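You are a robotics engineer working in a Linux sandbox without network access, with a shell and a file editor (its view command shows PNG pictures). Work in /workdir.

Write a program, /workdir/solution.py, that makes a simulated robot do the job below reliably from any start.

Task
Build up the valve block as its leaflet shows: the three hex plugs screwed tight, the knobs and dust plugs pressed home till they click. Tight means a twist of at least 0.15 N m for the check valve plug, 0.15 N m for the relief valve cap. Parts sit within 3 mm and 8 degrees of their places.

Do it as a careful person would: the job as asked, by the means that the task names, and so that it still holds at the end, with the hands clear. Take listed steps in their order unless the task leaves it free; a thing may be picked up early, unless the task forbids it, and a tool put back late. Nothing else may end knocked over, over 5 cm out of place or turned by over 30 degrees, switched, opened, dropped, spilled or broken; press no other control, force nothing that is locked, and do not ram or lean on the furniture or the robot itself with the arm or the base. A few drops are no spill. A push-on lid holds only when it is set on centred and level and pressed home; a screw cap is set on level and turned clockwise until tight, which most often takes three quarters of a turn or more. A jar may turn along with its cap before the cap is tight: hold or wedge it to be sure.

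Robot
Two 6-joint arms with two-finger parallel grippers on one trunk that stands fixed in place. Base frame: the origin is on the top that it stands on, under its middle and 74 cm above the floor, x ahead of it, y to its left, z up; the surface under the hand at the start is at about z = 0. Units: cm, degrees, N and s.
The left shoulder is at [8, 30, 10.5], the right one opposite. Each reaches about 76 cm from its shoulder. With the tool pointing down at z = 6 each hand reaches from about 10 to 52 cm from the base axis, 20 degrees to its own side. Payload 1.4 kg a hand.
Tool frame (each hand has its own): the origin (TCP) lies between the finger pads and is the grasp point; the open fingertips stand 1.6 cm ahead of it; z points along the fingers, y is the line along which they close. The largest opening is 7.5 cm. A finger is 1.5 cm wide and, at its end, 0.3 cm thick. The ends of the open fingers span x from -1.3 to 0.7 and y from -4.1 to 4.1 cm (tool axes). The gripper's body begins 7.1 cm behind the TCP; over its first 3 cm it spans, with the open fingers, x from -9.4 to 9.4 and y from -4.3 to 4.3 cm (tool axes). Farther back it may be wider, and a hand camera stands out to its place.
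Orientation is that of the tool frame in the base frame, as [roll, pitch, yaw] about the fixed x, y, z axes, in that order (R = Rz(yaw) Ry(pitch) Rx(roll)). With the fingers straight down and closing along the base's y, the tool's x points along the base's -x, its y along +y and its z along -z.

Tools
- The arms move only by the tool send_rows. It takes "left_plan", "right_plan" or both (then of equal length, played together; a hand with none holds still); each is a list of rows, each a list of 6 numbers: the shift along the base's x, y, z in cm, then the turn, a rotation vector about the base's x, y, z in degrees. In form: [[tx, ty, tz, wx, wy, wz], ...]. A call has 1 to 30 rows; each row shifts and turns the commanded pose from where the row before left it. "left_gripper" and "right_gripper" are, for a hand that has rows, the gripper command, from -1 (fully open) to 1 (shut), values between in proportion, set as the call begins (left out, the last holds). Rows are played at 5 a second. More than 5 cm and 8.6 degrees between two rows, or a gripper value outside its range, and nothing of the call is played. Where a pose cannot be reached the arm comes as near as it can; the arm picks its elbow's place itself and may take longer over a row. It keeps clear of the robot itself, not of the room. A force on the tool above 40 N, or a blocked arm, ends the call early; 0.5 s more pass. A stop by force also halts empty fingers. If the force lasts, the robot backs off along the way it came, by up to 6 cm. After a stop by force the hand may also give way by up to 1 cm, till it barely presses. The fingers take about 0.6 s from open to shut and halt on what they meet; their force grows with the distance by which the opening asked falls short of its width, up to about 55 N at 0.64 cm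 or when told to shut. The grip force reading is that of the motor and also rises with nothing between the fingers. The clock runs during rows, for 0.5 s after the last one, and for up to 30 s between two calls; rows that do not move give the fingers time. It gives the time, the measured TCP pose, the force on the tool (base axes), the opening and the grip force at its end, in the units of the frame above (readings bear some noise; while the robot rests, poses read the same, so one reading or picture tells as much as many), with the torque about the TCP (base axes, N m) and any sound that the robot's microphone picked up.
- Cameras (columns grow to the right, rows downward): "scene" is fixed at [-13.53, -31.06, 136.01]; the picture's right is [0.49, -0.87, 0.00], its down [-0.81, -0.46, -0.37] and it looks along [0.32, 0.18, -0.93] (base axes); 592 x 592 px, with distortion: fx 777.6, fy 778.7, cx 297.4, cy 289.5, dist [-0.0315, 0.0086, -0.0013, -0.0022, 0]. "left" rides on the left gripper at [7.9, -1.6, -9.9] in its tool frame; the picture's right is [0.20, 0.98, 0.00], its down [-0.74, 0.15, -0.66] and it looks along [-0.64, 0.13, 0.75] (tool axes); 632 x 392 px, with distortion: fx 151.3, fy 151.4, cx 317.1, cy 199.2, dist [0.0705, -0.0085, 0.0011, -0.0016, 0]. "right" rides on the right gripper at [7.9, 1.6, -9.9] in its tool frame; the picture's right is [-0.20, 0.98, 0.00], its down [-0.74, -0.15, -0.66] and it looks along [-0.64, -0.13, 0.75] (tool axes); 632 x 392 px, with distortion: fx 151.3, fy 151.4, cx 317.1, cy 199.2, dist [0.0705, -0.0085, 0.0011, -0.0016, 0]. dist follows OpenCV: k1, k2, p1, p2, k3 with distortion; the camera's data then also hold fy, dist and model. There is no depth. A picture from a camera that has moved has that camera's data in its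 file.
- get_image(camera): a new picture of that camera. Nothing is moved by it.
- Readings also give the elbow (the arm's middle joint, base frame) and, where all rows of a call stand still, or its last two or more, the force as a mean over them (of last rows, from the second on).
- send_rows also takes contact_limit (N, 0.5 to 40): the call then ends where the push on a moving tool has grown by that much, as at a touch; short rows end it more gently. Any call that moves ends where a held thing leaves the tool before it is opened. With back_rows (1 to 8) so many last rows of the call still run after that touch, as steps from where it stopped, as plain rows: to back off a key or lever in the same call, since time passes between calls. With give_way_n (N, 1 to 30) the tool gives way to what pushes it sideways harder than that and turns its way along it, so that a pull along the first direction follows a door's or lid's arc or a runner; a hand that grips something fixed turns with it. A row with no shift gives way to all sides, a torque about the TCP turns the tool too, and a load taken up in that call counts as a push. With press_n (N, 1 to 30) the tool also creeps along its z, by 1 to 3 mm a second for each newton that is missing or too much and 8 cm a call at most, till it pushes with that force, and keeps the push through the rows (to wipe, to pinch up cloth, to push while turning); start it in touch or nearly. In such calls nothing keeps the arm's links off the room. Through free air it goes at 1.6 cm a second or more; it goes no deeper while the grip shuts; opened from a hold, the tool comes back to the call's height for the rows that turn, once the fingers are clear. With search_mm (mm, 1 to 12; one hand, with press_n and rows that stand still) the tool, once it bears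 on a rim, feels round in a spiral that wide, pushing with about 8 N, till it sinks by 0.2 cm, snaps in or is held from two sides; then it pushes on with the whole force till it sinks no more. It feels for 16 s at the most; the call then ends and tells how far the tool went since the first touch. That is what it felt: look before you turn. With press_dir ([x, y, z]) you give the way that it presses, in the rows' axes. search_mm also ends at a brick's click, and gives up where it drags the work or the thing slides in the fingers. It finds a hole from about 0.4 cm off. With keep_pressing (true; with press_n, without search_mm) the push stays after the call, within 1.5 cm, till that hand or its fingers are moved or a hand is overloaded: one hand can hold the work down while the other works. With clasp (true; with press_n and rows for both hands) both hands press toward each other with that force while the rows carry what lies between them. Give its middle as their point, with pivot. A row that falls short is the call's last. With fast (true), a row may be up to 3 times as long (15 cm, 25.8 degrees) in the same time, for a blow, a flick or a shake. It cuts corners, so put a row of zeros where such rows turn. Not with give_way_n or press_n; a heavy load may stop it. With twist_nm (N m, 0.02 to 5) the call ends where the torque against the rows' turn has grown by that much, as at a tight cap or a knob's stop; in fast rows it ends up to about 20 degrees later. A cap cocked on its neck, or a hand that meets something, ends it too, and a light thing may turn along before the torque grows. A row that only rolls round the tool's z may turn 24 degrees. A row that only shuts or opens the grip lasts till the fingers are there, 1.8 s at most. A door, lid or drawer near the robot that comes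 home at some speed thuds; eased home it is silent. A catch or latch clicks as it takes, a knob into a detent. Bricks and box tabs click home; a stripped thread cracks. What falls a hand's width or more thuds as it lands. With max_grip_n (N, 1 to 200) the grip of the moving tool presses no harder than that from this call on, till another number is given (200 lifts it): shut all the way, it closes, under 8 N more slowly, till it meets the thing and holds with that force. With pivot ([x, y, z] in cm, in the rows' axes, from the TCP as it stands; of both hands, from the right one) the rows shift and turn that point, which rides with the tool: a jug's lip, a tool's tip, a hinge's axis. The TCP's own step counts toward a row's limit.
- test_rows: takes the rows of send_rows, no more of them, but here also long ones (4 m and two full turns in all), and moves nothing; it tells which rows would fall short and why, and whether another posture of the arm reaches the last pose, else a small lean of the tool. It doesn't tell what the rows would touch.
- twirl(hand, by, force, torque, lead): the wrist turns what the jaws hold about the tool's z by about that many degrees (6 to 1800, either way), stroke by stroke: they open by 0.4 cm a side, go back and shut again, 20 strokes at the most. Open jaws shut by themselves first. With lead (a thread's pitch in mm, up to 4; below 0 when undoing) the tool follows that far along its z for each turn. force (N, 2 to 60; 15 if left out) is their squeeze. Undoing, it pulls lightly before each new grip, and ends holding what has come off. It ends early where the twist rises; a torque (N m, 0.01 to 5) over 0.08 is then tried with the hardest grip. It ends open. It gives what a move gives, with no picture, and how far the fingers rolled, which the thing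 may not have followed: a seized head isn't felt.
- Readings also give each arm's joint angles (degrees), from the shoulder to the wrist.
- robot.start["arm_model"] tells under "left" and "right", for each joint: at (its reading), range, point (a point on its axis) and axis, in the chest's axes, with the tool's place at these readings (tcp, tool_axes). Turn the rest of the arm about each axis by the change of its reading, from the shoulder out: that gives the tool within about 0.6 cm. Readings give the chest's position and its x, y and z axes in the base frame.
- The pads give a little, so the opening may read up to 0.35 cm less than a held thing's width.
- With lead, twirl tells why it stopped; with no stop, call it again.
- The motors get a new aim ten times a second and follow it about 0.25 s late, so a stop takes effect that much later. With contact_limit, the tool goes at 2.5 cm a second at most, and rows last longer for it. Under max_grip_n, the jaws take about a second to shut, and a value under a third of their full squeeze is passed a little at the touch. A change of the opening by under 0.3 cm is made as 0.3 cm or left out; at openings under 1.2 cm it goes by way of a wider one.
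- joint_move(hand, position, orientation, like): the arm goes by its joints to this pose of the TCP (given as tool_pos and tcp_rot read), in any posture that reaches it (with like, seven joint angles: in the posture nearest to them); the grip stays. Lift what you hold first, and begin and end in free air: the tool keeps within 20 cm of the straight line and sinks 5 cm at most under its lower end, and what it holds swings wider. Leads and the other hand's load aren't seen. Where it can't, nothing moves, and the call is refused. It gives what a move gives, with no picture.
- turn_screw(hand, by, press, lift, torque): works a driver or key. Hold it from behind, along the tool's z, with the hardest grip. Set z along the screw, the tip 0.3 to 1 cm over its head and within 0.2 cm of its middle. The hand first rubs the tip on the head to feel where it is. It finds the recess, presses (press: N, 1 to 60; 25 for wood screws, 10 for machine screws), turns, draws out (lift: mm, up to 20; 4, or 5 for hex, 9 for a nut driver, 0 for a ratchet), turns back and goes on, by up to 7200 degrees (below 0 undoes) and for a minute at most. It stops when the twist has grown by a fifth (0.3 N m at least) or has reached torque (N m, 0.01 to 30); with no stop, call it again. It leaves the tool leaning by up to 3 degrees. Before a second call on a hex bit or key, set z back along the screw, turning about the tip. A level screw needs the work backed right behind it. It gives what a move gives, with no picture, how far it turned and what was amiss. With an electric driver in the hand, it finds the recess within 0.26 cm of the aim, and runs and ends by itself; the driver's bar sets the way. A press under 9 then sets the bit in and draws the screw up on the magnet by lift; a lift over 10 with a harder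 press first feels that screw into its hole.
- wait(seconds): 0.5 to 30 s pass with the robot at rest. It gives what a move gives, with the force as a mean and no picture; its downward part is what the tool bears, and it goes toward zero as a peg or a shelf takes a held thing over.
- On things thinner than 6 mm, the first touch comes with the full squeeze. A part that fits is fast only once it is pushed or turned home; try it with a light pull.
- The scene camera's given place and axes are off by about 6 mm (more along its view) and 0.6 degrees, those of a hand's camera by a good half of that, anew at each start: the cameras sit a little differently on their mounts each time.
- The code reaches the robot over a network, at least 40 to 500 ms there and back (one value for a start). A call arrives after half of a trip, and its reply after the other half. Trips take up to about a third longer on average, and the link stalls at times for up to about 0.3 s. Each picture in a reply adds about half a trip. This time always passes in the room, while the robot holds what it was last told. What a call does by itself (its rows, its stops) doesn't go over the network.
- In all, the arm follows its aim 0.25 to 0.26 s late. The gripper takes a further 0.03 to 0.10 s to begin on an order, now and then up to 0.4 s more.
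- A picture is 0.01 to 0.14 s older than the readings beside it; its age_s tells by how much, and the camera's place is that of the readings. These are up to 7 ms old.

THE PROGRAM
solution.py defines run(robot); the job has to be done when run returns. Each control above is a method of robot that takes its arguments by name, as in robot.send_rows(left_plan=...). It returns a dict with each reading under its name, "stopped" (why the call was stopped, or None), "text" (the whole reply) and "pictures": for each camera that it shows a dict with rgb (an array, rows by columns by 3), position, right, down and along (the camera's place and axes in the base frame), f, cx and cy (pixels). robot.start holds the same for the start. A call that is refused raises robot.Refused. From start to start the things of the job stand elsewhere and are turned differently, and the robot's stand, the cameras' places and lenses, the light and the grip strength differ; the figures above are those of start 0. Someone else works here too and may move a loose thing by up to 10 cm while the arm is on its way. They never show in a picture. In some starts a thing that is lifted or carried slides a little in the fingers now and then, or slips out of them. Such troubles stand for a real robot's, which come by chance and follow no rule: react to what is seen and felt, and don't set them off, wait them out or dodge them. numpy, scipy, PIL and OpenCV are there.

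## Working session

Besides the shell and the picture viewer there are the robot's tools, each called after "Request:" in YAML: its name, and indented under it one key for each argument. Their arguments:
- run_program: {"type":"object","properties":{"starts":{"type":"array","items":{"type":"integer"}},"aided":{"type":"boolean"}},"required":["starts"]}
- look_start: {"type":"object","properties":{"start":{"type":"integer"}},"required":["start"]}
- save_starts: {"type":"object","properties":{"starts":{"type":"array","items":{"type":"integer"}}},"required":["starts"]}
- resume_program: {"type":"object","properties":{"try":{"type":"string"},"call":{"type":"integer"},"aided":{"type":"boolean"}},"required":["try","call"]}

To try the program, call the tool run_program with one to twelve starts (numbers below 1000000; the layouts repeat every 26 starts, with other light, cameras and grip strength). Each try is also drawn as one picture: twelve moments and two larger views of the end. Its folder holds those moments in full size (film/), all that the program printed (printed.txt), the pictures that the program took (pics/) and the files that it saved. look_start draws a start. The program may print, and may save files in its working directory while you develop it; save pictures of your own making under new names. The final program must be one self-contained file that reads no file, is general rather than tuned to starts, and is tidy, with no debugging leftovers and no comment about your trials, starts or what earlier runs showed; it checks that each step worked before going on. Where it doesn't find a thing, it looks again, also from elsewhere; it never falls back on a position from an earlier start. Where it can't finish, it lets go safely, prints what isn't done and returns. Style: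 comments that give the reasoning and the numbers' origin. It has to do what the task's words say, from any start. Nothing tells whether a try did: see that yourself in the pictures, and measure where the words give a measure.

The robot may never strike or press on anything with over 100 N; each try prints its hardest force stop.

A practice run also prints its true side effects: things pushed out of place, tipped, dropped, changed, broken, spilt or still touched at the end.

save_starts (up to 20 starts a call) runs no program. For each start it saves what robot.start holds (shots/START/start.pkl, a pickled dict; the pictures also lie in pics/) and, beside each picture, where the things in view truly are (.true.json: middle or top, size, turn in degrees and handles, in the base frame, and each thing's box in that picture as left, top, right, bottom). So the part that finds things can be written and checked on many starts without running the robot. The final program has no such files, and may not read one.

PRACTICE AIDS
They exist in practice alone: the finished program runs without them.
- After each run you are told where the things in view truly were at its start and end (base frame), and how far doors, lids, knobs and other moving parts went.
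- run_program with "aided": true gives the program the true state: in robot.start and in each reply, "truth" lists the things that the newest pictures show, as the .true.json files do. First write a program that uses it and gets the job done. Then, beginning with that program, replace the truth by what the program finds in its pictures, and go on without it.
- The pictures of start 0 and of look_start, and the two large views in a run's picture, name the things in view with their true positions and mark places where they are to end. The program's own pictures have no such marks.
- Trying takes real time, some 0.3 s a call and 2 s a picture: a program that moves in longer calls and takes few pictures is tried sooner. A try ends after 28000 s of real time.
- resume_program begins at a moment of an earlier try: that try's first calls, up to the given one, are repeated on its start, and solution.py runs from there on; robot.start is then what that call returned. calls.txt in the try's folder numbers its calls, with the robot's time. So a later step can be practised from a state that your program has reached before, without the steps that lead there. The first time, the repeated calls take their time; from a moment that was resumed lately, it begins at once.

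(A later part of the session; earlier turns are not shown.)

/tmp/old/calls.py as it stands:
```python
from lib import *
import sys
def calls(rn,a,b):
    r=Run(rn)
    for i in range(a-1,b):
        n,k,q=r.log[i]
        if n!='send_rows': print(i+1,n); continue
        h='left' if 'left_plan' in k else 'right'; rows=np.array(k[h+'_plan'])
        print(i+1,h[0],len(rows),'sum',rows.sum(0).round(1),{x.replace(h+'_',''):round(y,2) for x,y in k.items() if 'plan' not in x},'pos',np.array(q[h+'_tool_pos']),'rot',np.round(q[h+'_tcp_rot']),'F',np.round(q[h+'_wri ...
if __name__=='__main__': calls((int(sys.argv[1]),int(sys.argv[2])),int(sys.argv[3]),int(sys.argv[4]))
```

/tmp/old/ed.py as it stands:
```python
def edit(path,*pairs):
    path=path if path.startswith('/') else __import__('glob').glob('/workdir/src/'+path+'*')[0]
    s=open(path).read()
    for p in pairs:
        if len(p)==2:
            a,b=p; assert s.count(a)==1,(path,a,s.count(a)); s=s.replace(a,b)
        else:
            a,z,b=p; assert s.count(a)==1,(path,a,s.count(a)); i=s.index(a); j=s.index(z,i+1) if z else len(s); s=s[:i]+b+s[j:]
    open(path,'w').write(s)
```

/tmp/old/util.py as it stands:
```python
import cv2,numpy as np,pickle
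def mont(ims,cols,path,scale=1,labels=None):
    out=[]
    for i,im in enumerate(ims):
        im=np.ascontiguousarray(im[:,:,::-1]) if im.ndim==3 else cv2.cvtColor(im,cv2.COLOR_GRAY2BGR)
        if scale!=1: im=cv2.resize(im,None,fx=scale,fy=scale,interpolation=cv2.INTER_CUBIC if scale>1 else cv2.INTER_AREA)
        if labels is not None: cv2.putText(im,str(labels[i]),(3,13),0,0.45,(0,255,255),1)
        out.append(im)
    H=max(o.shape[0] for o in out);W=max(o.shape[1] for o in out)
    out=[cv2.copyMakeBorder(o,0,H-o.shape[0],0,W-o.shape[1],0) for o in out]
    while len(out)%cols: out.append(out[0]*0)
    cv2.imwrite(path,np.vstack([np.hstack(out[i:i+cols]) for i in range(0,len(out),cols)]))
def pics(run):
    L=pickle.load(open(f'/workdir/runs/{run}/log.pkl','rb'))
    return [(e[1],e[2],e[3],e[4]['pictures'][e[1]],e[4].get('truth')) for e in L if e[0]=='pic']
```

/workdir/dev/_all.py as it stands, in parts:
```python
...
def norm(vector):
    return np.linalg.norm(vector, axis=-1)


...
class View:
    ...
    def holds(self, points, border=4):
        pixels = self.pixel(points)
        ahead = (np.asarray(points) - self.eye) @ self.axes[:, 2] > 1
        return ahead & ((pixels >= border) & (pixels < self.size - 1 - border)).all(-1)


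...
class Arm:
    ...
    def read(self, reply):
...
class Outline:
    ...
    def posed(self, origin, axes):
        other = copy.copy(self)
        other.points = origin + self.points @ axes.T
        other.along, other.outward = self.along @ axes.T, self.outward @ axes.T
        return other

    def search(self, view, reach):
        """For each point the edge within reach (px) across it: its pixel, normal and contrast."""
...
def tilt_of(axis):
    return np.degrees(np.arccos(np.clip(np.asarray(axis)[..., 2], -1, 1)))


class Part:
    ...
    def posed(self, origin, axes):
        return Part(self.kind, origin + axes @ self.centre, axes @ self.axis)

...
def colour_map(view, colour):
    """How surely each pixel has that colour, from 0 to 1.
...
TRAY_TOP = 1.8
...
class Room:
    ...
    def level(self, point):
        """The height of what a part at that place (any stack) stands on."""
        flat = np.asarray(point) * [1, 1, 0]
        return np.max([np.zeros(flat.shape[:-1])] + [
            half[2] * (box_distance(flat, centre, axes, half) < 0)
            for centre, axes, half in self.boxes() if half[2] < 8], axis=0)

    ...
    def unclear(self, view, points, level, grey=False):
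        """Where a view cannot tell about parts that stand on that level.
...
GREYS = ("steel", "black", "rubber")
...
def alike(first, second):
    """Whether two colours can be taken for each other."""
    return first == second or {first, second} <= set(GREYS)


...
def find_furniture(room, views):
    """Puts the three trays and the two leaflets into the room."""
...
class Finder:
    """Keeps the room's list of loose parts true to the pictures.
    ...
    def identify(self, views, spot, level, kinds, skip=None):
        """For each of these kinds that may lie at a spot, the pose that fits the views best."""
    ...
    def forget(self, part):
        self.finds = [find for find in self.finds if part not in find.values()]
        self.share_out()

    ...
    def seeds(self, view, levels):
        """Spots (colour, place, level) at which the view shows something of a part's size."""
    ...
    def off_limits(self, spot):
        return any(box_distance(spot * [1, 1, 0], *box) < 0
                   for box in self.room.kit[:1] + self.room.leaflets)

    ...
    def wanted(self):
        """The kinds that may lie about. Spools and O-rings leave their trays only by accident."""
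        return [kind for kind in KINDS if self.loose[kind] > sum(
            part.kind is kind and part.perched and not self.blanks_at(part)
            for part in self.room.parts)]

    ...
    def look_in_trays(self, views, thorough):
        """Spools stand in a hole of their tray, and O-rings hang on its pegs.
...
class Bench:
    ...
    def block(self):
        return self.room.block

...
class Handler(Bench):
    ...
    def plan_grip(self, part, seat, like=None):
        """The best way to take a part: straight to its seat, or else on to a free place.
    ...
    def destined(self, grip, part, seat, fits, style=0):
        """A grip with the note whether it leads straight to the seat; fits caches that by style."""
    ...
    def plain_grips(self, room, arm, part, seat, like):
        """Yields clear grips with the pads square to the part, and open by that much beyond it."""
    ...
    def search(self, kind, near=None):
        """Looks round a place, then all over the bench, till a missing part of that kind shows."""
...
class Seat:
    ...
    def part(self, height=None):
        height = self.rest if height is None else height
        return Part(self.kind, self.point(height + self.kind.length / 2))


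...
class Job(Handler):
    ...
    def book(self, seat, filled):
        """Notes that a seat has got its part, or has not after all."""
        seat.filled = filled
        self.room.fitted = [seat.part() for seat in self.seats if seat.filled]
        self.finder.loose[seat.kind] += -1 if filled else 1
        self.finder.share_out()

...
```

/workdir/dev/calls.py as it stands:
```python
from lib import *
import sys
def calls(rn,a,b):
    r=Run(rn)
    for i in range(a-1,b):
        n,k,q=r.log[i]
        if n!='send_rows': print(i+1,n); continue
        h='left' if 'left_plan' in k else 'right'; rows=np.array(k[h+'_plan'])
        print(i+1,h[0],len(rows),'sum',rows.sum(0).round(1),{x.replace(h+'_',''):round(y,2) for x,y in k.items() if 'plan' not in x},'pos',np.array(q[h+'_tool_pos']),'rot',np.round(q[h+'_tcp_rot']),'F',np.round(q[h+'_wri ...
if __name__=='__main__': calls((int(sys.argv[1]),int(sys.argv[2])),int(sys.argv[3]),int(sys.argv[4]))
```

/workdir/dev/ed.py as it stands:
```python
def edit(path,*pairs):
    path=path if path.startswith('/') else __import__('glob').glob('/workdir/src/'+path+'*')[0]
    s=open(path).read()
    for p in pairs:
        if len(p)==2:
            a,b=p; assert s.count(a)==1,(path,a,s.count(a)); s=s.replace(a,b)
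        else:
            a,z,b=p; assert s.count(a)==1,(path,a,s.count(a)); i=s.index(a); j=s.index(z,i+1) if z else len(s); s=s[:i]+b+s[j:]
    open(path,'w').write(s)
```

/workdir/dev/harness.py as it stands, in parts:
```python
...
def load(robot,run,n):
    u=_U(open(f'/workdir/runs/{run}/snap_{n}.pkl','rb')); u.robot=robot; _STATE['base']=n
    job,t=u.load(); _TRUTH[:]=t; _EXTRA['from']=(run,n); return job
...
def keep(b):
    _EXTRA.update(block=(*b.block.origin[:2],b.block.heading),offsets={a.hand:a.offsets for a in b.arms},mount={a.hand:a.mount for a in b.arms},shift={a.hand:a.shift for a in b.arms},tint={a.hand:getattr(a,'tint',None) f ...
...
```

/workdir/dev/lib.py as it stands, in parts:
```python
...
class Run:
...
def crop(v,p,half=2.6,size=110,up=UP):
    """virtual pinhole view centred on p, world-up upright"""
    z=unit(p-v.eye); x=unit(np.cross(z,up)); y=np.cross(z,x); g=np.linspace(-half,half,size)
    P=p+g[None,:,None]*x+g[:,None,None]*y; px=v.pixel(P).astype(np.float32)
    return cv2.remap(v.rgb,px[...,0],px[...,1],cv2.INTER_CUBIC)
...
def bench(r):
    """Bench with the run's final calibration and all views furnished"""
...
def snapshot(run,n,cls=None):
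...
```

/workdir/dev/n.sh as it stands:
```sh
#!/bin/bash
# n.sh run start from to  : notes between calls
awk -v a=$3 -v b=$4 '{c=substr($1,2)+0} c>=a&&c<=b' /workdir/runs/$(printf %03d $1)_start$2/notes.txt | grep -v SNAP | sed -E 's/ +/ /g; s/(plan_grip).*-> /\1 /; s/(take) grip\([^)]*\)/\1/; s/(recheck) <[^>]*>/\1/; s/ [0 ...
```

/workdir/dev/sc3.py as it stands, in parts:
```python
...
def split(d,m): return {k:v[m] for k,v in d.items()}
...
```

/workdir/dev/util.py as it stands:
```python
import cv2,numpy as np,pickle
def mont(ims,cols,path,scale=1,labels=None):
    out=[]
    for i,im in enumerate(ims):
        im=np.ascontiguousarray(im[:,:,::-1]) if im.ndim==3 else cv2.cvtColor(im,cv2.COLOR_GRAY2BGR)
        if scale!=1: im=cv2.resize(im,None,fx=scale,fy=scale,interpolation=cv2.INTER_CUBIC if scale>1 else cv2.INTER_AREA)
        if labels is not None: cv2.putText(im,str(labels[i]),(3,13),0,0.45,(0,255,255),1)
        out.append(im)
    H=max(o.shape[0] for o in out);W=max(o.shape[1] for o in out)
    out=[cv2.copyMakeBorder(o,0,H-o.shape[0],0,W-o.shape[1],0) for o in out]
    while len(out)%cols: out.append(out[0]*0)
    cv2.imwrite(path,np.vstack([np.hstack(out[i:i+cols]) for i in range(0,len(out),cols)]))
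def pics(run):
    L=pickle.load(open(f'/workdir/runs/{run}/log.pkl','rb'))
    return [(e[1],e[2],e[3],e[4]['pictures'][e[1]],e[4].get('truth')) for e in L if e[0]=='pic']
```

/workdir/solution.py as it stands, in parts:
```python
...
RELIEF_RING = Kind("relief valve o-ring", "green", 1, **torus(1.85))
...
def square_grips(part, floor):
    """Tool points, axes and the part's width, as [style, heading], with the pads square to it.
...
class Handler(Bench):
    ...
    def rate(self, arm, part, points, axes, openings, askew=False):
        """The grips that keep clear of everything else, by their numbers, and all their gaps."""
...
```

```bash
cd /workdir; cd dev; export OMP_NUM_THREADS=1; LIM=8 python sum.py 34 | cut -c1-190; ls ../runs/034_start214/ | head -30
```

```text
== 209 (L1) ck valve o-ring, check valve o-ring, relief valve cap, check valve plug, check valve plug, return spring, return spring, valve spool, valve spool, spool knob, spool knob, red dus
  [110 p39] [steel ball +6.6] recheck <steel ball [21.67 19.04 0.95] t0 g1.2 m0.50> | truth-belief [-0.17 -0.74 0.05] tilt 0
  [167 p46] [rel spring +0.0] recheck <relief spring [43.94 40.5 1.1 ] t90 g3.8 m0.53> | truth-belief [ 0.56 0.2 -0.1 ] tilt 90
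  [196 p48] [rel spring +0.0] set_down
  [274 p63] [rel o-ring +0.0] !! plan_grip Trouble there is no way to take the relief valve o-ring
  [280 p66] [rel o-ring +0.0] !! plan_grip Trouble there is no way to take the relief valve o-ring
  [282 p66] [rel o-ring +0.0] !! plan_grip Trouble there is no way to take the relief valve o-ring
  [289 p69] [rel o-ring +0.0] !! plan_grip Trouble there is no way to take the relief valve o-ring
  [291 p69] [rel o-ring +0.0] !! plan_grip Trouble there is no way to take the relief valve o-ring
  ... 16 more
== 210 (L2) ck valve o-ring, check valve o-ring, relief valve cap, check valve plug, check valve plug, return spring, return spring, valve spool, valve spool, spool knob, spool knob, red dus
  [240 p57] [rel o-ring +0.0] !! plan_grip Trouble there is no way to take the relief valve o-ring
  [246 p60] [rel o-ring +0.0] !! plan_grip Trouble there is no way to take the relief valve o-ring
  [248 p60] [rel o-ring +0.0] !! plan_grip Trouble there is no way to take the relief valve o-ring
  [254 p63] [rel o-ring +0.0] !! plan_grip Trouble there is no way to take the relief valve o-ring
  [256 p63] [rel o-ring +0.0] !! plan_grip Trouble there is no way to take the relief valve o-ring
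  [263 p66] [rel o-ring +0.0] !! plan_grip Trouble there is no way to take the relief valve o-ring
  [291 p78] [rel o-ring +0.0] !! plan_grip Trouble there is no way to take the relief valve o-ring
  [298 p81] [rel o-ring +0.0] !! plan_grip Trouble there is no way to take the relief valve o-ring
  ... 12 more
/workdir/runs/034_start211 no notes
== 214 (L6) ck valve o-ring, check valve o-ring, relief valve cap, check valve plug, check valve plug, return spring, return spring, valve spool, valve spool, spool knob, spool knob, red dus
  [127 p40] [steel ball -6.6] STOP right stopped in row 8 (right hand): the arm was blocked; the commanded pose is now t
  [129 p40] [steel ball -6.6] STOP right None ['right hand out of reach, approached as far as the arm can: row 2 (row 2:
  [258 p59] [rel o-ring +0.0] !! plan_grip Trouble there is no way to take the relief valve o-ring
  [264 p62] [rel o-ring +0.0] !! plan_grip Trouble there is no way to take the relief valve o-ring
  [266 p62] [rel o-ring +0.0] !! plan_grip Trouble there is no way to take the relief valve o-ring
  [273 p65] [rel o-ring +0.0] !! plan_grip Trouble there is no way to take the relief valve o-ring
  [275 p65] [rel o-ring +0.0] !! plan_grip Trouble there is no way to take the relief valve o-ring
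  [281 p68] [rel o-ring +0.0] !! plan_grip Trouble there is no way to take the relief valve o-ring
  ... 14 more
== 215 (L7) ck valve o-ring, check valve o-ring, relief valve cap, check valve plug, check valve plug, return spring, return spring, valve spool, valve spool, spool knob, spool knob, red dus
  [130 p43] [steel ball +6.6] hover w 1.75 truth-belief(tool) [ 0.55 0.01 -0.23] tilt 2
  [251 p55] [ck spring +6.6] hops -0.82 -0.85 -0.84 -0.88 -0.84 -1.42
  [279 p61] [rel o-ring +0.0] !! plan_grip Trouble there is no way to take the relief valve o-ring
  [285 p64] [rel o-ring +0.0] !! plan_grip Trouble there is no way to take the relief valve o-ring
  [287 p64] [rel o-ring +0.0] !! plan_grip Trouble there is no way to take the relief valve o-ring
  [293 p67] [rel o-ring +0.0] !! plan_grip Trouble there is no way to take the relief valve o-ring
  [295 p67] [rel o-ring +0.0] !! plan_grip Trouble there is no way to take the relief valve o-ring
  [302 p70] [rel o-ring +0.0] !! plan_grip Trouble there is no way to take the relief valve o-ring
  ... 14 more
== 217 (L9) ck valve o-ring, check valve o-ring, relief valve cap, check valve plug, check valve plug, return spring, return spring, valve spool, valve spool, spool knob, spool knob, red dus
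  [171 p43] [rel spring +0.0] set_down
  [174 p44] [rel spring +0.0] recheck <relief spring [15.3 4.15 1.1 ] t90 g3.8 m0.53> | truth-belief [-0.4 -0.65 -0.1 ] tilt 90
  [192 p46] [rel spring +0.0] set_down
  [264 p59] [ck spring -6.6] set_down
  [288 p64] [rel o-ring +0.0] !! plan_grip Trouble there is no way to take the relief valve o-ring
  [294 p67] [rel o-ring +0.0] !! plan_grip Trouble there is no way to take the relief valve o-ring
  [296 p67] [rel o-ring +0.0] !! plan_grip Trouble there is no way to take the relief valve o-ring
  [302 p70] [rel o-ring +0.0] !! plan_grip Trouble there is no way to take the relief valve o-ring
  ... 16 more
/workdir/runs/034_start218 no notes
== 219 (L11) ck valve o-ring, check valve o-ring, relief valve cap, check valve plug, check valve plug, return spring, return spring, valve spool, valve spool, spool knob, spool knob, red du
  [70 p31] [rel poppet +0.0] recheck <relief poppet [14.64 10.79 0.9 ] t0 g4.1 m0.76> | truth-belief [-4.14 2.71 -0. ] tilt 0 DOUBT
  [75 p33] [rel poppet +0.0] recheck gone truth-belief [-4.14 2.71 -0. ] tilt 0
  [254 p59] [rel o-ring +0.0] !! plan_grip Trouble there is no way to take the relief valve o-ring
  [260 p62] [rel o-ring +0.0] !! plan_grip Trouble there is no way to take the relief valve o-ring
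  [262 p62] [rel o-ring +0.0] !! plan_grip Trouble there is no way to take the relief valve o-ring
  [268 p65] [rel o-ring +0.0] !! plan_grip Trouble there is no way to take the relief valve o-ring
  [270 p65] [rel o-ring +0.0] !! plan_grip Trouble there is no way to take the relief valve o-ring
  [277 p68] [rel o-ring +0.0] !! plan_grip Trouble there is no way to take the relief valve o-ring
  ... 14 more
== 221 (L13) ck valve o-ring, check valve o-ring, relief valve cap, check valve plug, check valve plug, return spring, return spring, valve spool, valve spool, spool knob, spool knob, red du
  [153 p42] [rel spring +0.0] recheck <relief spring [13.71 15.31 1.35] t0 g4.4 m0.61> | truth-belief [-0.61 -0.11 0.05] tilt 0
  [239 p56] [rel o-ring +0.0] !! plan_grip Trouble there is no way to take the relief valve o-ring
  [245 p59] [rel o-ring +0.0] !! plan_grip Trouble there is no way to take the relief valve o-ring
  [247 p59] [rel o-ring +0.0] !! plan_grip Trouble there is no way to take the relief valve o-ring
  [253 p62] [rel o-ring +0.0] !! plan_grip Trouble there is no way to take the relief valve o-ring
  [255 p62] [rel o-ring +0.0] !! plan_grip Trouble there is no way to take the relief valve o-ring
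  [261 p65] [rel o-ring +0.0] !! plan_grip Trouble there is no way to take the relief valve o-ring
  [291 p78] [rel o-ring +0.0] !! plan_grip Trouble there is no way to take the relief valve o-ring
  ... 13 more
== 224 (L16) ck valve o-ring, check valve o-ring, relief valve cap, check valve plug, check valve plug, return spring, return spring, valve spool, valve spool, spool knob, spool knob, red du
  [119 p36] [steel ball -6.6] !! plan_grip Trouble there is no way to take the steel ball
  [126 p39] [steel ball -6.6] recheck gone 
  [248 p57] [rel o-ring +0.0] !! plan_grip Trouble there is no way to take the relief valve o-ring
  [254 p60] [rel o-ring +0.0] !! plan_grip Trouble there is no way to take the relief valve o-ring
  [256 p60] [rel o-ring +0.0] !! plan_grip Trouble there is no way to take the relief valve o-ring
  [262 p63] [rel o-ring +0.0] !! plan_grip Trouble there is no way to take the relief valve o-ring
  [264 p63] [rel o-ring +0.0] !! plan_grip Trouble there is no way to take the relief valve o-ring
  [270 p66] [rel o-ring +0.0] !! plan_grip Trouble there is no way to take the relief valve o-ring
  ... 14 more
== 225 (L17) ck valve o-ring, check valve o-ring, relief valve cap, check valve plug, check valve plug, return spring, return spring, valve spool, valve spool, spool knob, spool knob, red du
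  [89 p34] [rel poppet +0.0] hover w 2.17 truth-belief(tool) [ 0.54 0.1 -0.04] tilt 0
  [134 p39] [steel ball -6.6] SEARCH steel ball None
  [167 p55] [steel ball -6.6] recheck gone truth-belief [ 1.23 5.6 -4.95] tilt 11
  [167 p55] [steel ball -6.6] SEARCH steel ball [22.37 0.9 7.45]
  [213 p77] [steel ball -6.6] !! fetch Trouble no steel ball could be taken
  [215 p77] [steel ball -6.6] SEARCH steel ball None
  [243 p90] [steel ball -6.6] !! plan_grip Trouble there is no way to take the steel ball
  [266 p95] [steel ball -6.6] !! take Trouble the steel ball is no longer there
  ... 37 more
== 226 (L18) ck valve o-ring, check valve o-ring, relief valve cap, check valve plug, check valve plug, return spring, return spring, valve spool, valve spool, spool knob, spool knob, red du
  [221 p54] [rel o-ring +0.0] !! plan_grip Trouble there is no way to take the relief valve o-ring
  [227 p57] [rel o-ring +0.0] !! plan_grip Trouble there is no way to take the relief valve o-ring
  [229 p57] [rel o-ring +0.0] !! plan_grip Trouble there is no way to take the relief valve o-ring
  [236 p60] [rel o-ring +0.0] !! plan_grip Trouble there is no way to take the relief valve o-ring
  [238 p60] [rel o-ring +0.0] !! plan_grip Trouble there is no way to take the relief valve o-ring
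  [244 p63] [rel o-ring +0.0] !! plan_grip Trouble there is no way to take the relief valve o-ring
  [275 p77] [rel o-ring +0.0] !! plan_grip Trouble there is no way to take the relief valve o-ring
  [282 p80] [rel o-ring +0.0] !! plan_grip Trouble there is no way to take the relief valve o-ring
  ... 12 more
calls.txt
film
film.png
log.pkl
notes.txt
pics
printed.txt
snap_126.pkl
snap_154.pkl
snap_197.pkl
snap_223.pkl
snap_258.pkl
snap_266.pkl
snap_275.pkl
snap_312.pkl
snap_321.pkl
snap_330.pkl
snap_365.pkl
snap_374.pkl
snap_382.pkl
snap_419.pkl
snap_65.pkl
snap_96.pkl
solution.py
```

```bash
cd /workdir/dev; export OMP_NUM_THREADS=1; grep -n "def rate" -A22 ../runs/033_start196/solution.py | head -60; grep -n "def plan_grip" -A48 ../runs/033_start196/solution.py | head -90
```

```text
2208:    def rate(self, arm, part, points, axes, openings, joints, gaps):
2209-        """For each grip with a gap: its number, the tilt left, the risk and the cost."""
2210-        clear = np.flatnonzero(gaps > (0.01 if part.kind in RINGS else 0.1))
2211-        if not len(clear):
2212-            return ()
2213-        points, axes, joints = points[clear], axes[clear], joints[clear, 0]
2214-        # Where the bench itself is the nearest thing, the gap to the others is what counts.
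2215-        higher = self.usable(arm, points + 0.6 * UP, axes, openings[clear], [part])[1]
2216-        risk = (2 * np.maximum(0.6 - gaps[clear], 0) + 1.5 * (1 - higher.clip(0, 1))
2217-                + np.maximum(1.5 - arm.own_gap(joints), 0))
2218-        for failed in self.failures:
2219-            risk += 2.0 * ((norm(points - failed.point) < 1.5)
2220-                           & (norm(turn_of(axes @ failed.axes.T)) < 25))
2221-        eyes = points + 2.5 * UP + axes @ arm.nominal_eye
2222-        blind = meets_box(eyes, unit(part.centre - eyes), norm(part.centre - eyes),
2223-                          self.block.origin * [1, 1, 0], self.block.axes,
2224-                          np.r_[BLOCK_HALF, TOP] + 0.6) & (part.foot < TOP - 1)
2225-        left = tilt_of(apply(aimed(0, np.arange(-39, 46, 3)), (part.axis @ axes)[:, None])).min(1)
2226-        cost = (risk + tilt_of(-axes[..., 2]) / 15 + awkward(joints) + 1.5 * blind
2227-                + norm(part.centre - arm.base) / 30 + (part.axis[2] < 0.99) * left / 4)
2228-        return zip(clear, left, risk, cost)
2229-
2230-    def free_places(self, giver, seat):
2161:    def plan_grip(self, part, seat, like=None):
2162-        """The best way to take a part: straight to its seat, or else on to a free place."""
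2163-        options = []
2164-        for cost, room, askew in WAYS:
2165-            if askew and (part.perched and part.centre[2] > 2 or part.kind in RINGS):
2166-                continue
2167-            grips = [grip._replace(cost=grip.cost + cost) for arm in self.able
2168-                     for grip in self.grips(arm, part, seat, room, askew, like)]
2169-            grips.sort(key=lambda grip: grip.cost)
2170-            options += grips[:12]
2171-            if grips and grips[0].risk < 1.2:
2172-                break
2173-        options.sort(key=lambda grip: grip.cost)
2174-        for slack, grip in product((0.6, 0.25), options):
2175-            if grip.arm.can_reach(grip.joints[::-1], slack, slack):
2176-                part.axis = grip.axis
2177-                return grip
2178-        raise Trouble(f"there is no way to take the {part.kind.name}")
2179-
2180-    def grips(self, arm, part, seat, room, askew, like):
2181-        """Yields the grips of one way that keep clear of everything else."""
2182-        kind, upright = part.kind, part.axis[2] > 0.99
2183-        floor = max(part.foot, self.room.level(part.centre))
2184-        # What has lodged in a bore leans by an unknown angle, so it is stood on the bench first.
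2185-        ready = ((upright or kind is SPOOL) and (kind is BALL or not askew)
2186-                 and not (part.perched and kind in MOUTHS))
2187-        for axis in [part.axis] + [-part.axis] * (kind.reversible and not upright):
2188-            posed = copy.copy(part)
2189-            posed.axis = axis
2190-            points, axes, width = (askew_grips if askew else square_grips)(posed, floor)
2191-            styles = np.indices(points.shape[:2])[0]
2192-            keep = np.full(styles.shape, like is None or like.arm is arm)
2193-            if like is not None:  # the hand is there already
2194-                keep &= norm(turn_of(axes @ like.axes.T)) < 11
2195-            points, axes, styles = points[keep], axes[keep], styles[keep]
2196-            openings = np.broadcast_to(width + room, keep.shape)[keep]
2197-            joints, gaps = self.usable(arm, points, axes, openings, [part])
2198-            fits = {}
2199-            for i, *rating in self.rate(arm, posed, points, axes, openings, joints, gaps):
2200-                if styles[i] not in fits:
2201-                    held = posed.seen_from(points[i], axes[i])
2202-                    fits[styles[i]] = ready and len(self.put_poses(arm, held, seat, 4.5)[1]) > 1
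2203-                # A spool that is put down has to lie, and is hard to get upright again.
2204-                rating[-1] += 0 if fits[styles[i]] else 30 if kind is SPOOL else 4
2205-                yield Grip(arm, points[i], axes[i], joints[i], openings[i], askew, axis,
2206-                           fits[styles[i]], *rating)
2207-
2208-    def rate(self, arm, part, points, axes, openings, joints, gaps):
2209-        """For each grip with a gap: its number, the tilt left, the risk and the cost."""
```

```bash
cd /workdir/dev; export OMP_NUM_THREADS=1; cat > t3.py <<'EOF'
from lib import *
job,t=snapshot('034_start214',258)
p=[p for p in job.room.parts if p.kind is RELIEF_RING][0]; seat=[s for s in job.seats if s.kind is RELIEF_RING][0]
print(p.centre,p.perched,p.foot)
for room in (1.3,.7):
  for arm in job.able:
    P,A,w=square_grips(p,2.6); print(P.shape,A.shape,w)
    g,gaps=job.rate(arm,p,P.reshape(-1,3),A.reshape(-1,3,3),np.full(P.size//3,w+room)); print(len(g),np.sort(gaps)[-5:])
EOF
python t3.py; diff <(sed -n '/^def ring_grips/,/^def square/p' ../runs/033_start196/solution.py) <(sed -n '/^def ring_grips/,/^def square/p' ../solution.py); grep -n "^WAYS" -B3 -A3 ../runs/033_start196/solution.py;  diff <(sed -n '/def usable/,/def first_r/p' ../runs/033_start196/solution.py) <(sed -n '/def usable/,/def first_r/p' ../solution.py); diff <(sed -n '/^def square_grips/,/^def askew/p' ../runs/033_start196/solution.py) <(sed -n '/^def square_grips/,/^def askew/p' ../solution.py)
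```

```text
[ 34.64 -33.01   2.88] True 2.599997807993504
(8, 36, 3) (8, 36, 3, 3) 0.5
0 [-9. -9. -9. -9. -9.]
(8, 36, 3) (8, 36, 3, 3) 0.5
110 [0.4 0.4 0.4 0.4 0.4]
(8, 36, 3) (8, 36, 3, 3) 0.5
0 [-9. -9. -9. -9. -9.]
(8, 36, 3) (8, 36, 3, 3) 0.5
114 [0.52 0.52 0.52 0.52 0.52]
2044-HEADINGS = np.arange(0, 360, 10)
2045-# Ways to take a part, the plainest first: their cost, by how much the fingers open beyond the
2046-# part, and whether they take it askew, only to get it out of a corner.
2047:WAYS = [(0.0, 1.3, False), (0.7, 0.7, False), (2.0, 0.7, True)]
2048-
2049-# direct: the part can go straight to its seat; left: its tilt after the hand has done what it
2050-# can to right it; risk: the share of the cost that is due to tight gaps and earlier failures.
23c23
< def askew_grips(part, floor):
---
> def askew_grips(part, floor, axes, aside):
```

```bash
cd /workdir/dev; export OMP_NUM_THREADS=1; cat >> t3.py <<'EOF'
for arm in job.able: print(len(list(job.plain_grips(1.3,arm,p,seat,None))))
try: print(job.plan_grip(p,seat))
except Trouble as e: print(e)
EOF
python t3.py | tail -12; W=200 ./n.sh 34 214 256 267; python calls.py 34 214 256 267 | cut -c1-200
```

```text
[ 34.64 -33.01   2.88] True 2.599997807993504
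(8, 36, 3) (8, 36, 3, 3) 0.5
0 [-9. -9. -9. -9. -9.]
(8, 36, 3) (8, 36, 3, 3) 0.5
110 [0.4 0.4 0.4 0.4 0.4]
(8, 36, 3) (8, 36, 3, 3) 0.5
0 [-9. -9. -9. -9. -9.]
(8, 36, 3) (8, 36, 3, 3) 0.5
114 [0.52 0.52 0.52 0.52 0.52]
0
0
there is no way to take the relief valve o-ring
[258 p59] has_dropped right [check spring -6.6] -> True | 
[258 p59] fit [check spring -6.6] -> None | pic59 truth [0.01 0.13 0. ] tilt 5
[258 p59] FIT [relief valve o-ring +0.0] cpu 59
[258 p59] !! plan_grip Trouble there is no way to take the relief valve o-ring
[260 p60] look_at <relief valve o-ring [ 34.64 -33.01 2.88] t0 g4.6 m0.67> -> pic60 | 
[262 p61] look_at <relief valve o-ring [ 34.64 -33.01 2.88] t0 g4.6 m0.67> pic60 -> pic61 | 
[264 p62] look_at <relief valve o-ring [ 34.64 -33.01 2.88] t0 g4.6 m0.67> pic60 pic61 -> pic62 | 
[264 p62] recheck pic60 pic61 pic62 -> <relief valve o-ring [ 34.53 -33.19 2.88] t0 g5.4 m0.69> | truth-belief [ 0.07 -0.01 0.02] tilt 0
[264 p62] examine <relief valve o-ring [ 34.64 -33.01 2.88] t0 g4.6 m0.67> -> None | 
[264 p62] !! plan_grip Trouble there is no way to take the relief valve o-ring
[264 p62] RECOVER
[266 p62] FIT [relief valve o-ring +0.0] cpu 60
[266 p62] !! plan_grip Trouble there is no way to take the relief valve o-ring
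256 r 4 sum [0. 0. 0. 0. 0. 0.] {'gripper': 0.37} pos [23.3  -5.31  7.97] rot [-180.    4. -128.] F [1. 0. 5.] w 2.16  
257 r 6 sum [ 0.3  0.3  4.3  2.5 -0.9 -0.1] {'max_grip_n': 200} pos [23.49 -5.16 10.92] rot [-180.    5. -128.] F [ 0.  0. -1.] w 2.38  
258 get_image
259 r 11 sum [ 10.7 -19.6  -2.9  -2.4  -7.2  29.4] {'gripper': -1.0} pos [ 34.15 -24.81   8.54] rot [-173.    5.  -98.] F [2. 2. 0.] w 7.48  
260 get_image
261 r 13 sum [ 10.1 -13.6  -1.4   0.7  -1.2 -44.4] {'gripper': -1.0} pos [ 43.73 -38.09   7.35] rot [-174.   12. -142.] F [-2.  0. -1.] w 7.48  
262 get_image
263 r 20 sum [  2.6   7.5   1.4  26.3  -9.2 -90.1] {'gripper': -1.0} pos [ 46.83 -30.97   8.12] rot [161.  12. 121.] F [ 3. -1.  1.] w 7.48  
264 get_image
265 r 4 sum [0. 0. 0. 0. 0. 0.] {'gripper': -1.0} pos [ 46.82 -30.96   8.12] rot [161.  12. 121.] F [ 4. -1.  0.] w 7.48  
266 r 6 sum [-0.6 -0.6  3.   0.8 -0.2  0.6] {'max_grip_n': 200} pos [ 46.15 -31.32  10.14] rot [162.  12. 121.] F [-0.  0. -2.] w 7.48  
267 r 19 sum [ -9.6  -4.4  -3.2 -40.7   4.4  77. ] {'gripper': -1.0} pos [ 36.7  -35.76   8.16] rot [-163.   18. -149.] F [ 4. -1.  1.] w 7.48  
```

```bash
cd /workdir/dev; export OMP_NUM_THREADS=1; cat > e1.py <<'EOF'
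from ed import edit
edit('70',('''            posed = copy.copy(part)
            posed.axis = axis
            points, axes, width = square_grips(posed, max''','''            part.axis = axis
            points, axes, width = square_grips(part, max'''),
('''            grips = self.rate(arm, posed, points[keep], axes[keep], np.full(keep.sum(), width + room))
            for i, grip in grips[0].items():
                yield self.destined(grip, posed, seat, fits, styles[keep][i])
''','''            openings = np.full(keep.sum(), width + room)
            for i, grip in self.rate(arm, part, points[keep], axes[keep], openings)[0].items():
                yield self.destined(grip, part, seat, fits, styles[keep][i])
'''))
EOF
python e1.py; cat > reg.py <<'EOF'
"""plan every part of a run's first snapshot, in the leaflet's order; print the odd ones"""
from lib import *
import time
for run in sys.argv[1:]:
    d=f'/workdir/runs/{run}'
    n=min(int(f.split('_')[-1][:-4]) for f in glob.glob(d+'/snap_*')); job,_=snapshot(run,n); out=[]; t0=time.time()
    for seat in job.seats:
        P=[p for p in job.room.parts if p.kind is seat.kind]
        if not P: out.append('MISSING '+seat.kind.name); continue
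        p=min(P,key=lambda p:-p.centre[1]*seat.bore[1])
        try:
            g=job.plan_grip(p,seat); g2=job.plan_grip(p,seat,g)
            if g.risk>1.2 or g.askew or not g.direct: out.append(f'{p.kind.name}{p.centre[:2].round()} t{tilt_of(p.axis):.0f} risk {g.risk:.1f}'+' askew'*g.askew+' indirect'*(not g.direct))
        except Trouble: out.append(f'NOWAY {p.kind.name} {p.centre.round(1)}')
        job.finder.forget(p); job.book(seat,True)
    print(run,round(time.time()-t0),'s:','; '.join(out),flush=True)
EOF
python reg.py 034_start209 034_start210 034_start214 034_start215 034_start217 > /tmp/a & python reg.py 034_start219 034_start221 034_start224 034_start225 034_start226; wait; cat /tmp/a
```

```text
034_start219 14 s: 
034_start221 13 s: 
034_start224 18 s: NOWAY steel ball [ 39.7 -39.5   0.9]; check spring[ 15. -29.] t0 risk 1.3; check valve plug[ 39. -39.] t55 risk 0.0 indirect
034_start225 13 s: MISSING steel ball
034_start226 13 s: 
034_start209 18 s: relief spring[44. 41.] t90 risk 1.5 indirect; red dust plug[14. 32.] t0 risk 1.6 askew indirect
034_start210 19 s: steel ball[ 21. -20.] t0 risk 1.2
034_start214 21 s: check spring[33. -2.] t0 risk 1.3; return spring[30. 13.] t0 risk 1.3
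034_start215 20 s: steel ball[43. 37.] t0 risk 1.5; return spring[29. 21.] t0 risk 1.7
034_start217 28 s: relief spring[15. 18.] t90 risk 1.4 indirect; check spring[ 23. -29.] t0 risk 1.3; MISSING check valve plug; return spring[32. 29.] t90 risk 1.5 askew indirect; spool knob[ 15. -34.] t0 risk 1.8
```

```bash
cd /workdir/dev; head -24 ../runs/034_start225/notes.txt | cut -c1-120 | grep -i "ball\|block"; W=210 ./n.sh 34 225 100 520 | grep -v "look_at\|height" | head -70
```

```text
[60 p27 131s] block [26.32 -0.22  6.5 ] able ['right', 'left'] cpu 29
[60 p27 131s]     <steel ball [33.23 -4.59  0.95] t0 g1.3 m0.55>
[101 p35] has_dropped left [relief poppet +0.0] -> True | 
[101 p35] fit [relief poppet +0.0] -> None | pic35 truth [-0.32 0.02 0. ] tilt 0
[101 p35] FIT [steel ball +6.6] cpu 40
[107 p37] recheck pic37 -> <steel ball [33.03 -4.41 0.95] t0 g1.3 m0.53> | truth-belief [-0.03 -0.19 0.05] tilt 0
[114 p37] touch grip(right tilt 0 op 3.2 direct True askew False risk 1.1 left 0 q [41. 28. 93. 59. 90. 41.]) -> 0.2584390164404194 | 
[116 p38] look <steel ball [33.03 -4.41 0.95] t0 g0.0 m0.00> shift [0. 0. 0.] truth-belief [-0.03 -0.19 0.05] tilt 0
[121 p38] take <steel ball [33.03 -4.41 0.95] t0 g1.3 m0.53> pic37 -> None | pic38 w 1.75 truth-belief(tool) [ 0.04 -0.03 -0.03] tilt 11
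[124 p39] hover right [steel ball +6.6] -> | pic39 w 1.75 truth-belief(tool) [0.05 0.31 0.11] tilt 12 local [ 0.01 -0.01 -0.29]
[132 p39] lower right [steel ball +6.6] -> None | 
[134 p39] fit [steel ball +6.6] -> None | pic39 truth [-0.33 0.12 0. ] tilt 11
[134 p39] FIT [steel ball -6.6] cpu 42
[134 p39] SEARCH steel ball None
[134 p39] STOCK
[165 p54] search steel ball None -> None | 
[167 p55] recheck pic55 -> None | truth-belief [ 1.23 5.6 -4.95] tilt 11
[167 p55] SEARCH steel ball [22.37 0.9 7.45]
[186 p64] STOCK
[213 p77] search steel ball [22.37 0.9 7.45] -> None | 
[213 p77] !! fetch Trouble no steel ball could be taken
[213 p77] RECOVER
[215 p77] FIT [steel ball -6.6] cpu 63
[215 p77] SEARCH steel ball None
[215 p77] STOCK
[243 p90] search steel ball None -> None | 
[243 p90] !! plan_grip Trouble there is no way to take the steel ball
[249 p93] recheck pic91 pic92 pic93 -> <steel ball [ 63.09 -14.69 0.95] t0 g0.7 m0.35> | None
[249 p93] examine <steel ball [ 62.61 -14.63 0.95] t0 g0.8 m0.38> -> None | 
[252 p94] recheck pic94 -> <steel ball [ 63.09 -14.69 0.95] t0 g0.7 m0.35> | None DOUBT
[264 p94] touch grip(right tilt 34 op 2.6 direct True askew True risk 2.0 left 3 q [ 2. 69. 34. 72. 56. 106.]) -> 0.7102100937180549 | 
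[266 p95] look <steel ball [ 63.48 -15.52 0.95] t0 g-0.0 m-0.03> shift [ 0.48 -0.8 0. ] None
[266 p95] !! take Trouble the steel ball is no longer there
[266 p95] RECOVER
[268 p95] STOP right stopped in row 3 (right hand): the force on the tool passed its limit at 40 N (the readings are from after the stop); the commanded pose is now the measured one []
[268 p95] FIT [steel ball -6.6] cpu 73
[268 p95] !! plan_grip Trouble there is no way to take the steel ball
[274 p98] recheck pic96 pic97 pic98 -> None | None
[274 p98] examine <steel ball [ 63. -14.72 0.95] t0 g0.7 m0.35> -> None | 
[274 p98] SEARCH steel ball [ 63. -14.72 0.95]
[283 p102] STOCK
[309 p114] search steel ball [ 63. -14.72 0.95] -> None | 
[316 p116] recheck pic116 -> <steel ball [ 45.81 -12.92 0.95] t0 g0.7 m0.36> | truth-belief [-0.21 0.32 0.05] tilt 54
[316 p116] !! plan_grip Trouble there is no way to take the steel ball
[320 p118] recheck pic118 -> <steel ball [ 45.77 -12.82 0.95] t0 g0.9 m0.48> | truth-belief [-0.17 0.22 0.05] tilt 54
[320 p118] !! plan_grip Trouble there is no way to take the steel ball
[320 p118] !! plan_grip Trouble there is no way to take the steel ball
[329 p121] recheck pic119 pic120 pic121 -> <steel ball [ 45.89 -12.76 0.95] t0 g0.9 m0.57> | truth-belief [-0.29 0.16 0.05] tilt 54
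[329 p121] examine <steel ball [ 45.77 -12.82 0.95] t0 g0.9 m0.48> -> None | 
[329 p121] !! plan_grip Trouble there is no way to take the steel ball
[329 p121] RECOVER
[331 p121] STOCK
[363 p136] FIT [steel ball -6.6] cpu 249
[363 p136] !! plan_grip Trouble there is no way to take the steel ball
[372 p139] recheck pic137 pic138 pic139 -> <steel ball [ 46.07 -12.84 0.95] t0 g1.1 m0.55> | truth-belief [-0.47 0.24 0.05] tilt 54
[372 p139] examine <steel ball [ 45.89 -12.76 0.95] t0 g0.9 m0.57> -> None | 
[372 p139] !! plan_grip Trouble there is no way to take the steel ball
[372 p139] RECOVER
[374 p139] FIT [steel ball -6.6] cpu 259
[374 p139] !! plan_grip Trouble there is no way to take the steel ball
[382 p142] recheck pic140 pic141 pic142 -> <steel ball [ 46.25 -13.14 0.95] t0 g1.1 m0.66> | truth-belief [-0.65 0.54 0.05] tilt 54
[382 p142] examine <steel ball [ 46.07 -12.84 0.95] t0 g1.1 m0.55> -> None | 
[382 p142] !! plan_grip Trouble there is no way to take the steel ball
[382 p142] RECOVER
[384 p142] FIT [steel ball -6.6] cpu 266
[384 p142] !! plan_grip Trouble there is no way to take the steel ball
[391 p145] recheck pic143 pic144 pic145 -> <steel ball [ 45.99 -12.98 0.95] t0 g1.1 m0.71> | truth-belief [-0.39 0.38 0.05] tilt 54
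[391 p145] examine <steel ball [ 46.25 -13.14 0.95] t0 g1.1 m0.66> -> None | 
[395 p147] recheck pic147 -> <steel ball [ 45.95 -12.8 0.95] t0 g1.1 m0.59> | truth-belief [-0.35 0.2 0.05] tilt 54
[395 p147] !! plan_grip Trouble there is no way to take the steel ball
[395 p147] !! plan_grip Trouble there is no way to take the steel ball
[395 p147] RECOVER
```

```bash
cd /workdir/dev; export OMP_NUM_THREADS=1; cat > miss.py <<'EOF'
"""miss.py RUN START x y z colour : why a part is not in the first stock"""
from lib import *
rn=(int(sys.argv[1]),int(sys.argv[2])); p=np.array([float(a) for a in sys.argv[3:6]]); col=sys.argv[6]
r=Run(rn); N=int(re.search(r' p(\d+) .* block',open(r.dir+'/notes.txt').read()).group(1)); lo,hi=(int(a) for a in sys.argv[7:9]) if len(sys.argv)>7 else (7,N)
r.vd={n:d for n,d in r.vd.items() if n<=hi}; b=bench(r); V=[v for v in b.views if v.number>=lo]; find_furniture(b.room,V); F=Finder(b.room)
print('leaflet',b.room.leaflets[0][0],b.room.leaflets[0][1][:,1],'trays',[t[0] for t in b.room.trays],'block',b.block.origin,'level',b.room.level(p),'offlimits',F.off_limits(p))
F.look_in_trays(V,True); ims=[]
for v in V:
    if v.holds(p) and norm(v.eye-p)<36:
        S=[(c,s.round(1),l) for c,s,l in F.seeds(v,(0,TRAY_TOP)) if norm(s-p)<3]
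        print(v.number,norm(v.eye-p).round(),'unclear',b.room.unclear(v,p[None],b.room.level(p),col in GREYS),S)
        m=copy.copy(v); m.rgb=np.uint8(255*np.dstack([colour_map(v,col)]*3)); ims.append(np.vstack([crop(v,p,5,170),crop(m,p,5,170)]))
print({k.name:(q.centre.round(1),round(q.gain,1),round(q.match,2),round(tilt_of(q.axis))) for k,q in F.identify(V,p,b.room.level(p),[k for k in F.wanted() if alike(k.colour,col)]).items()})
cv2.imwrite('/workdir/v/a.png',np.hstack(ims[:9])[:,:,::-1])
EOF
python miss.py 34 225 45.6 -12.6 0.95 steel; cp ../v/a.png ../v/b.png;  python miss.py 34 217 24.2 3.7 2.2 steel; cp ../v/a.png ../v/c.png; python miss.py 34 224 39.3 -39.2 1.2 steel; python - <<'EOF'
import cv2,numpy as np
I=[cv2.imread(f'/workdir/v/{n}.png') for n in 'bca']; w=max(i.shape[1] for i in I)
cv2.imwrite('/workdir/v/a.png',np.vstack([np.pad(i,((0,6),(0,w-i.shape[1]),(0,0))) for i in I]))
EOF
grep "ball\|plug" ../runs/034_start224/notes.txt | head -7 | cut -c1-120; cat ../shots/16/pics/*scene.true.json | python -c "
import json,sys
d=json.load(sys.stdin); d=d if isinstance(d,list) else d.get('things',d)
for t in d: print(t['name'],t.get('centre') or t.get('top'),t.get('tilt'))" | head -40
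```

```text
leaflet [57.68  7.5  13.67] [0.07 1.   0.  ] trays [array([29.6 , 28.17,  0.  ]), array([ 30.58, -26.41,   0.  ])] block [26.32 -0.22  6.5 ] level 0.0 offlimits False
7 31.0 unclear [ True] []
9 34.0 unclear [ True] [('black', array([ 44.4, -11.6,   1.1]), np.float64(0.0))]
10 33.0 unclear [ True] [('black', array([ 45. , -11.9,   1.1]), np.float64(0.0))]
12 34.0 unclear [ True] [('black', array([ 44.8, -11.9,   1.1]), np.float64(0.0))]
14 33.0 unclear [ True] []
16 35.0 unclear [ True] []
18 27.0 unclear [ True] []
27 31.0 unclear [ True] [('black', array([ 45.2, -14.2,   1.1]), np.float64(0.0))]
{}
leaflet [57.63 -7.72 13.67] [0.12 0.99 0.  ] trays [array([29.34, 17.83,  0.  ]), array([ 31.42, -38.8 ,   0.  ])] block [ 26.2  -10.13   6.5 ] level 0.8 offlimits False
7 26.0 unclear [ True] []
8 28.0 unclear [ True] []
10 26.0 unclear [ True] []
11 30.0 unclear [ True] []
12 25.0 unclear [ True] []
13 21.0 unclear [False] []
15 24.0 unclear [False] []
18 23.0 unclear [ True] []
21 26.0 unclear [False] []
22 24.0 unclear [False] []
23 31.0 unclear [False] []
29 23.0 unclear [ True] []
{'check valve plug': (array([24.3,  3.8,  2.2]), np.float64(3.5), np.float64(0.7), 0)}
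leaflet [57.23  2.25 13.67] [-0.12  0.99  0.  ] trays [array([30.92, 25.98,  0.  ]), array([ 29.01, -26.89,   0.  ])] block [26.07 -0.13  6.5 ] level 0.0 offlimits False
24 25.0 unclear [False] [('black', array([ 39.2, -38.6,   1.1]), np.float64(0.0)), ('steel', array([ 39.2, -39.1,   1.1]), np.float64(0.0))]
25 33.0 unclear [False] [('black', array([ 38. , -38.3,   1.1]), np.float64(0.0)), ('steel', array([ 39.3, -39.3,   1.1]), np.float64(0.0))]
26 22.0 unclear [False] [('black', array([ 39. , -38. ,   1.1]), np.float64(0.0)), ('black', array([ 40.7, -39.7,   1.1]), np.float64(0.0)), ('steel', array([ 39.3, -39.2,   1.1]), np.float64(0.0))]
27 30.0 unclear [False] [('black', array([ 38.6, -38.7,   1.1]), np.float64(0.0)), ('steel', array([ 39.4, -39.1,   1.1]), np.float64(0.0))]
{'steel ball': (array([ 39.3, -39.5,   0.9]), np.float64(1.4), np.float64(0.61), 0), 'check valve plug': (array([ 38.7, -39.1,   1.6]), np.float64(2.3), np.float64(0.35), 55)}
[61 p28 110s]     <check valve plug [16.93 20.85  1.35] t0 g6.8 m0.87>
[61 p28 110s]     <blue dust plug [16.17 -4.3   1.15] t0 g4.7 m0.81>
[61 p28 110s]     <red dust plug [36.41 10.36  1.15] t0 g4.3 m0.72>
[61 p28 110s]     <check valve plug [ 38.78 -39.07   1.55] t55 g2.3 m0.36>
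[61 p28 110s]     <steel ball [ 39.75 -39.51   0.95] t0 g1.2 m0.51>
[61 p28 110s]     <steel ball [18.97  8.79  0.95] t0 g1.0 m0.44>
[90 p33 182s] FIT [steel ball +6.6] cpu 35
steel ball [40.3, 15.2, 1.0] 0
check spring [37.8, 21.3, 2.8] 0
check valve o-ring [22.3, 32.2, 2.9] 0
return spring [23.9, 15.5, 1.1] 0
valve spool [39.7, 26.0, 4.5] 0
steel ball [19.0, 8.7, 1.0] 0
check spring [14.9, -28.9, 1.0] 0
check valve o-ring [20.2, -32.5, 2.9] 0
return spring [38.8, -12.9, 1.1] 0
valve spool [38.0, -27.5, 4.5] 0
relief poppet [15.2, 4.7, 0.9] 0
relief spring [49.2, 27.2, 1.4] 0
relief valve o-ring [31.8, -33.3, 2.9] 0
check valve plug [16.9, 20.7, 1.4] 0
spool knob [26.3, 37.3, 1.3] 0
dust plug [36.4, 10.4, 1.2] 0
```

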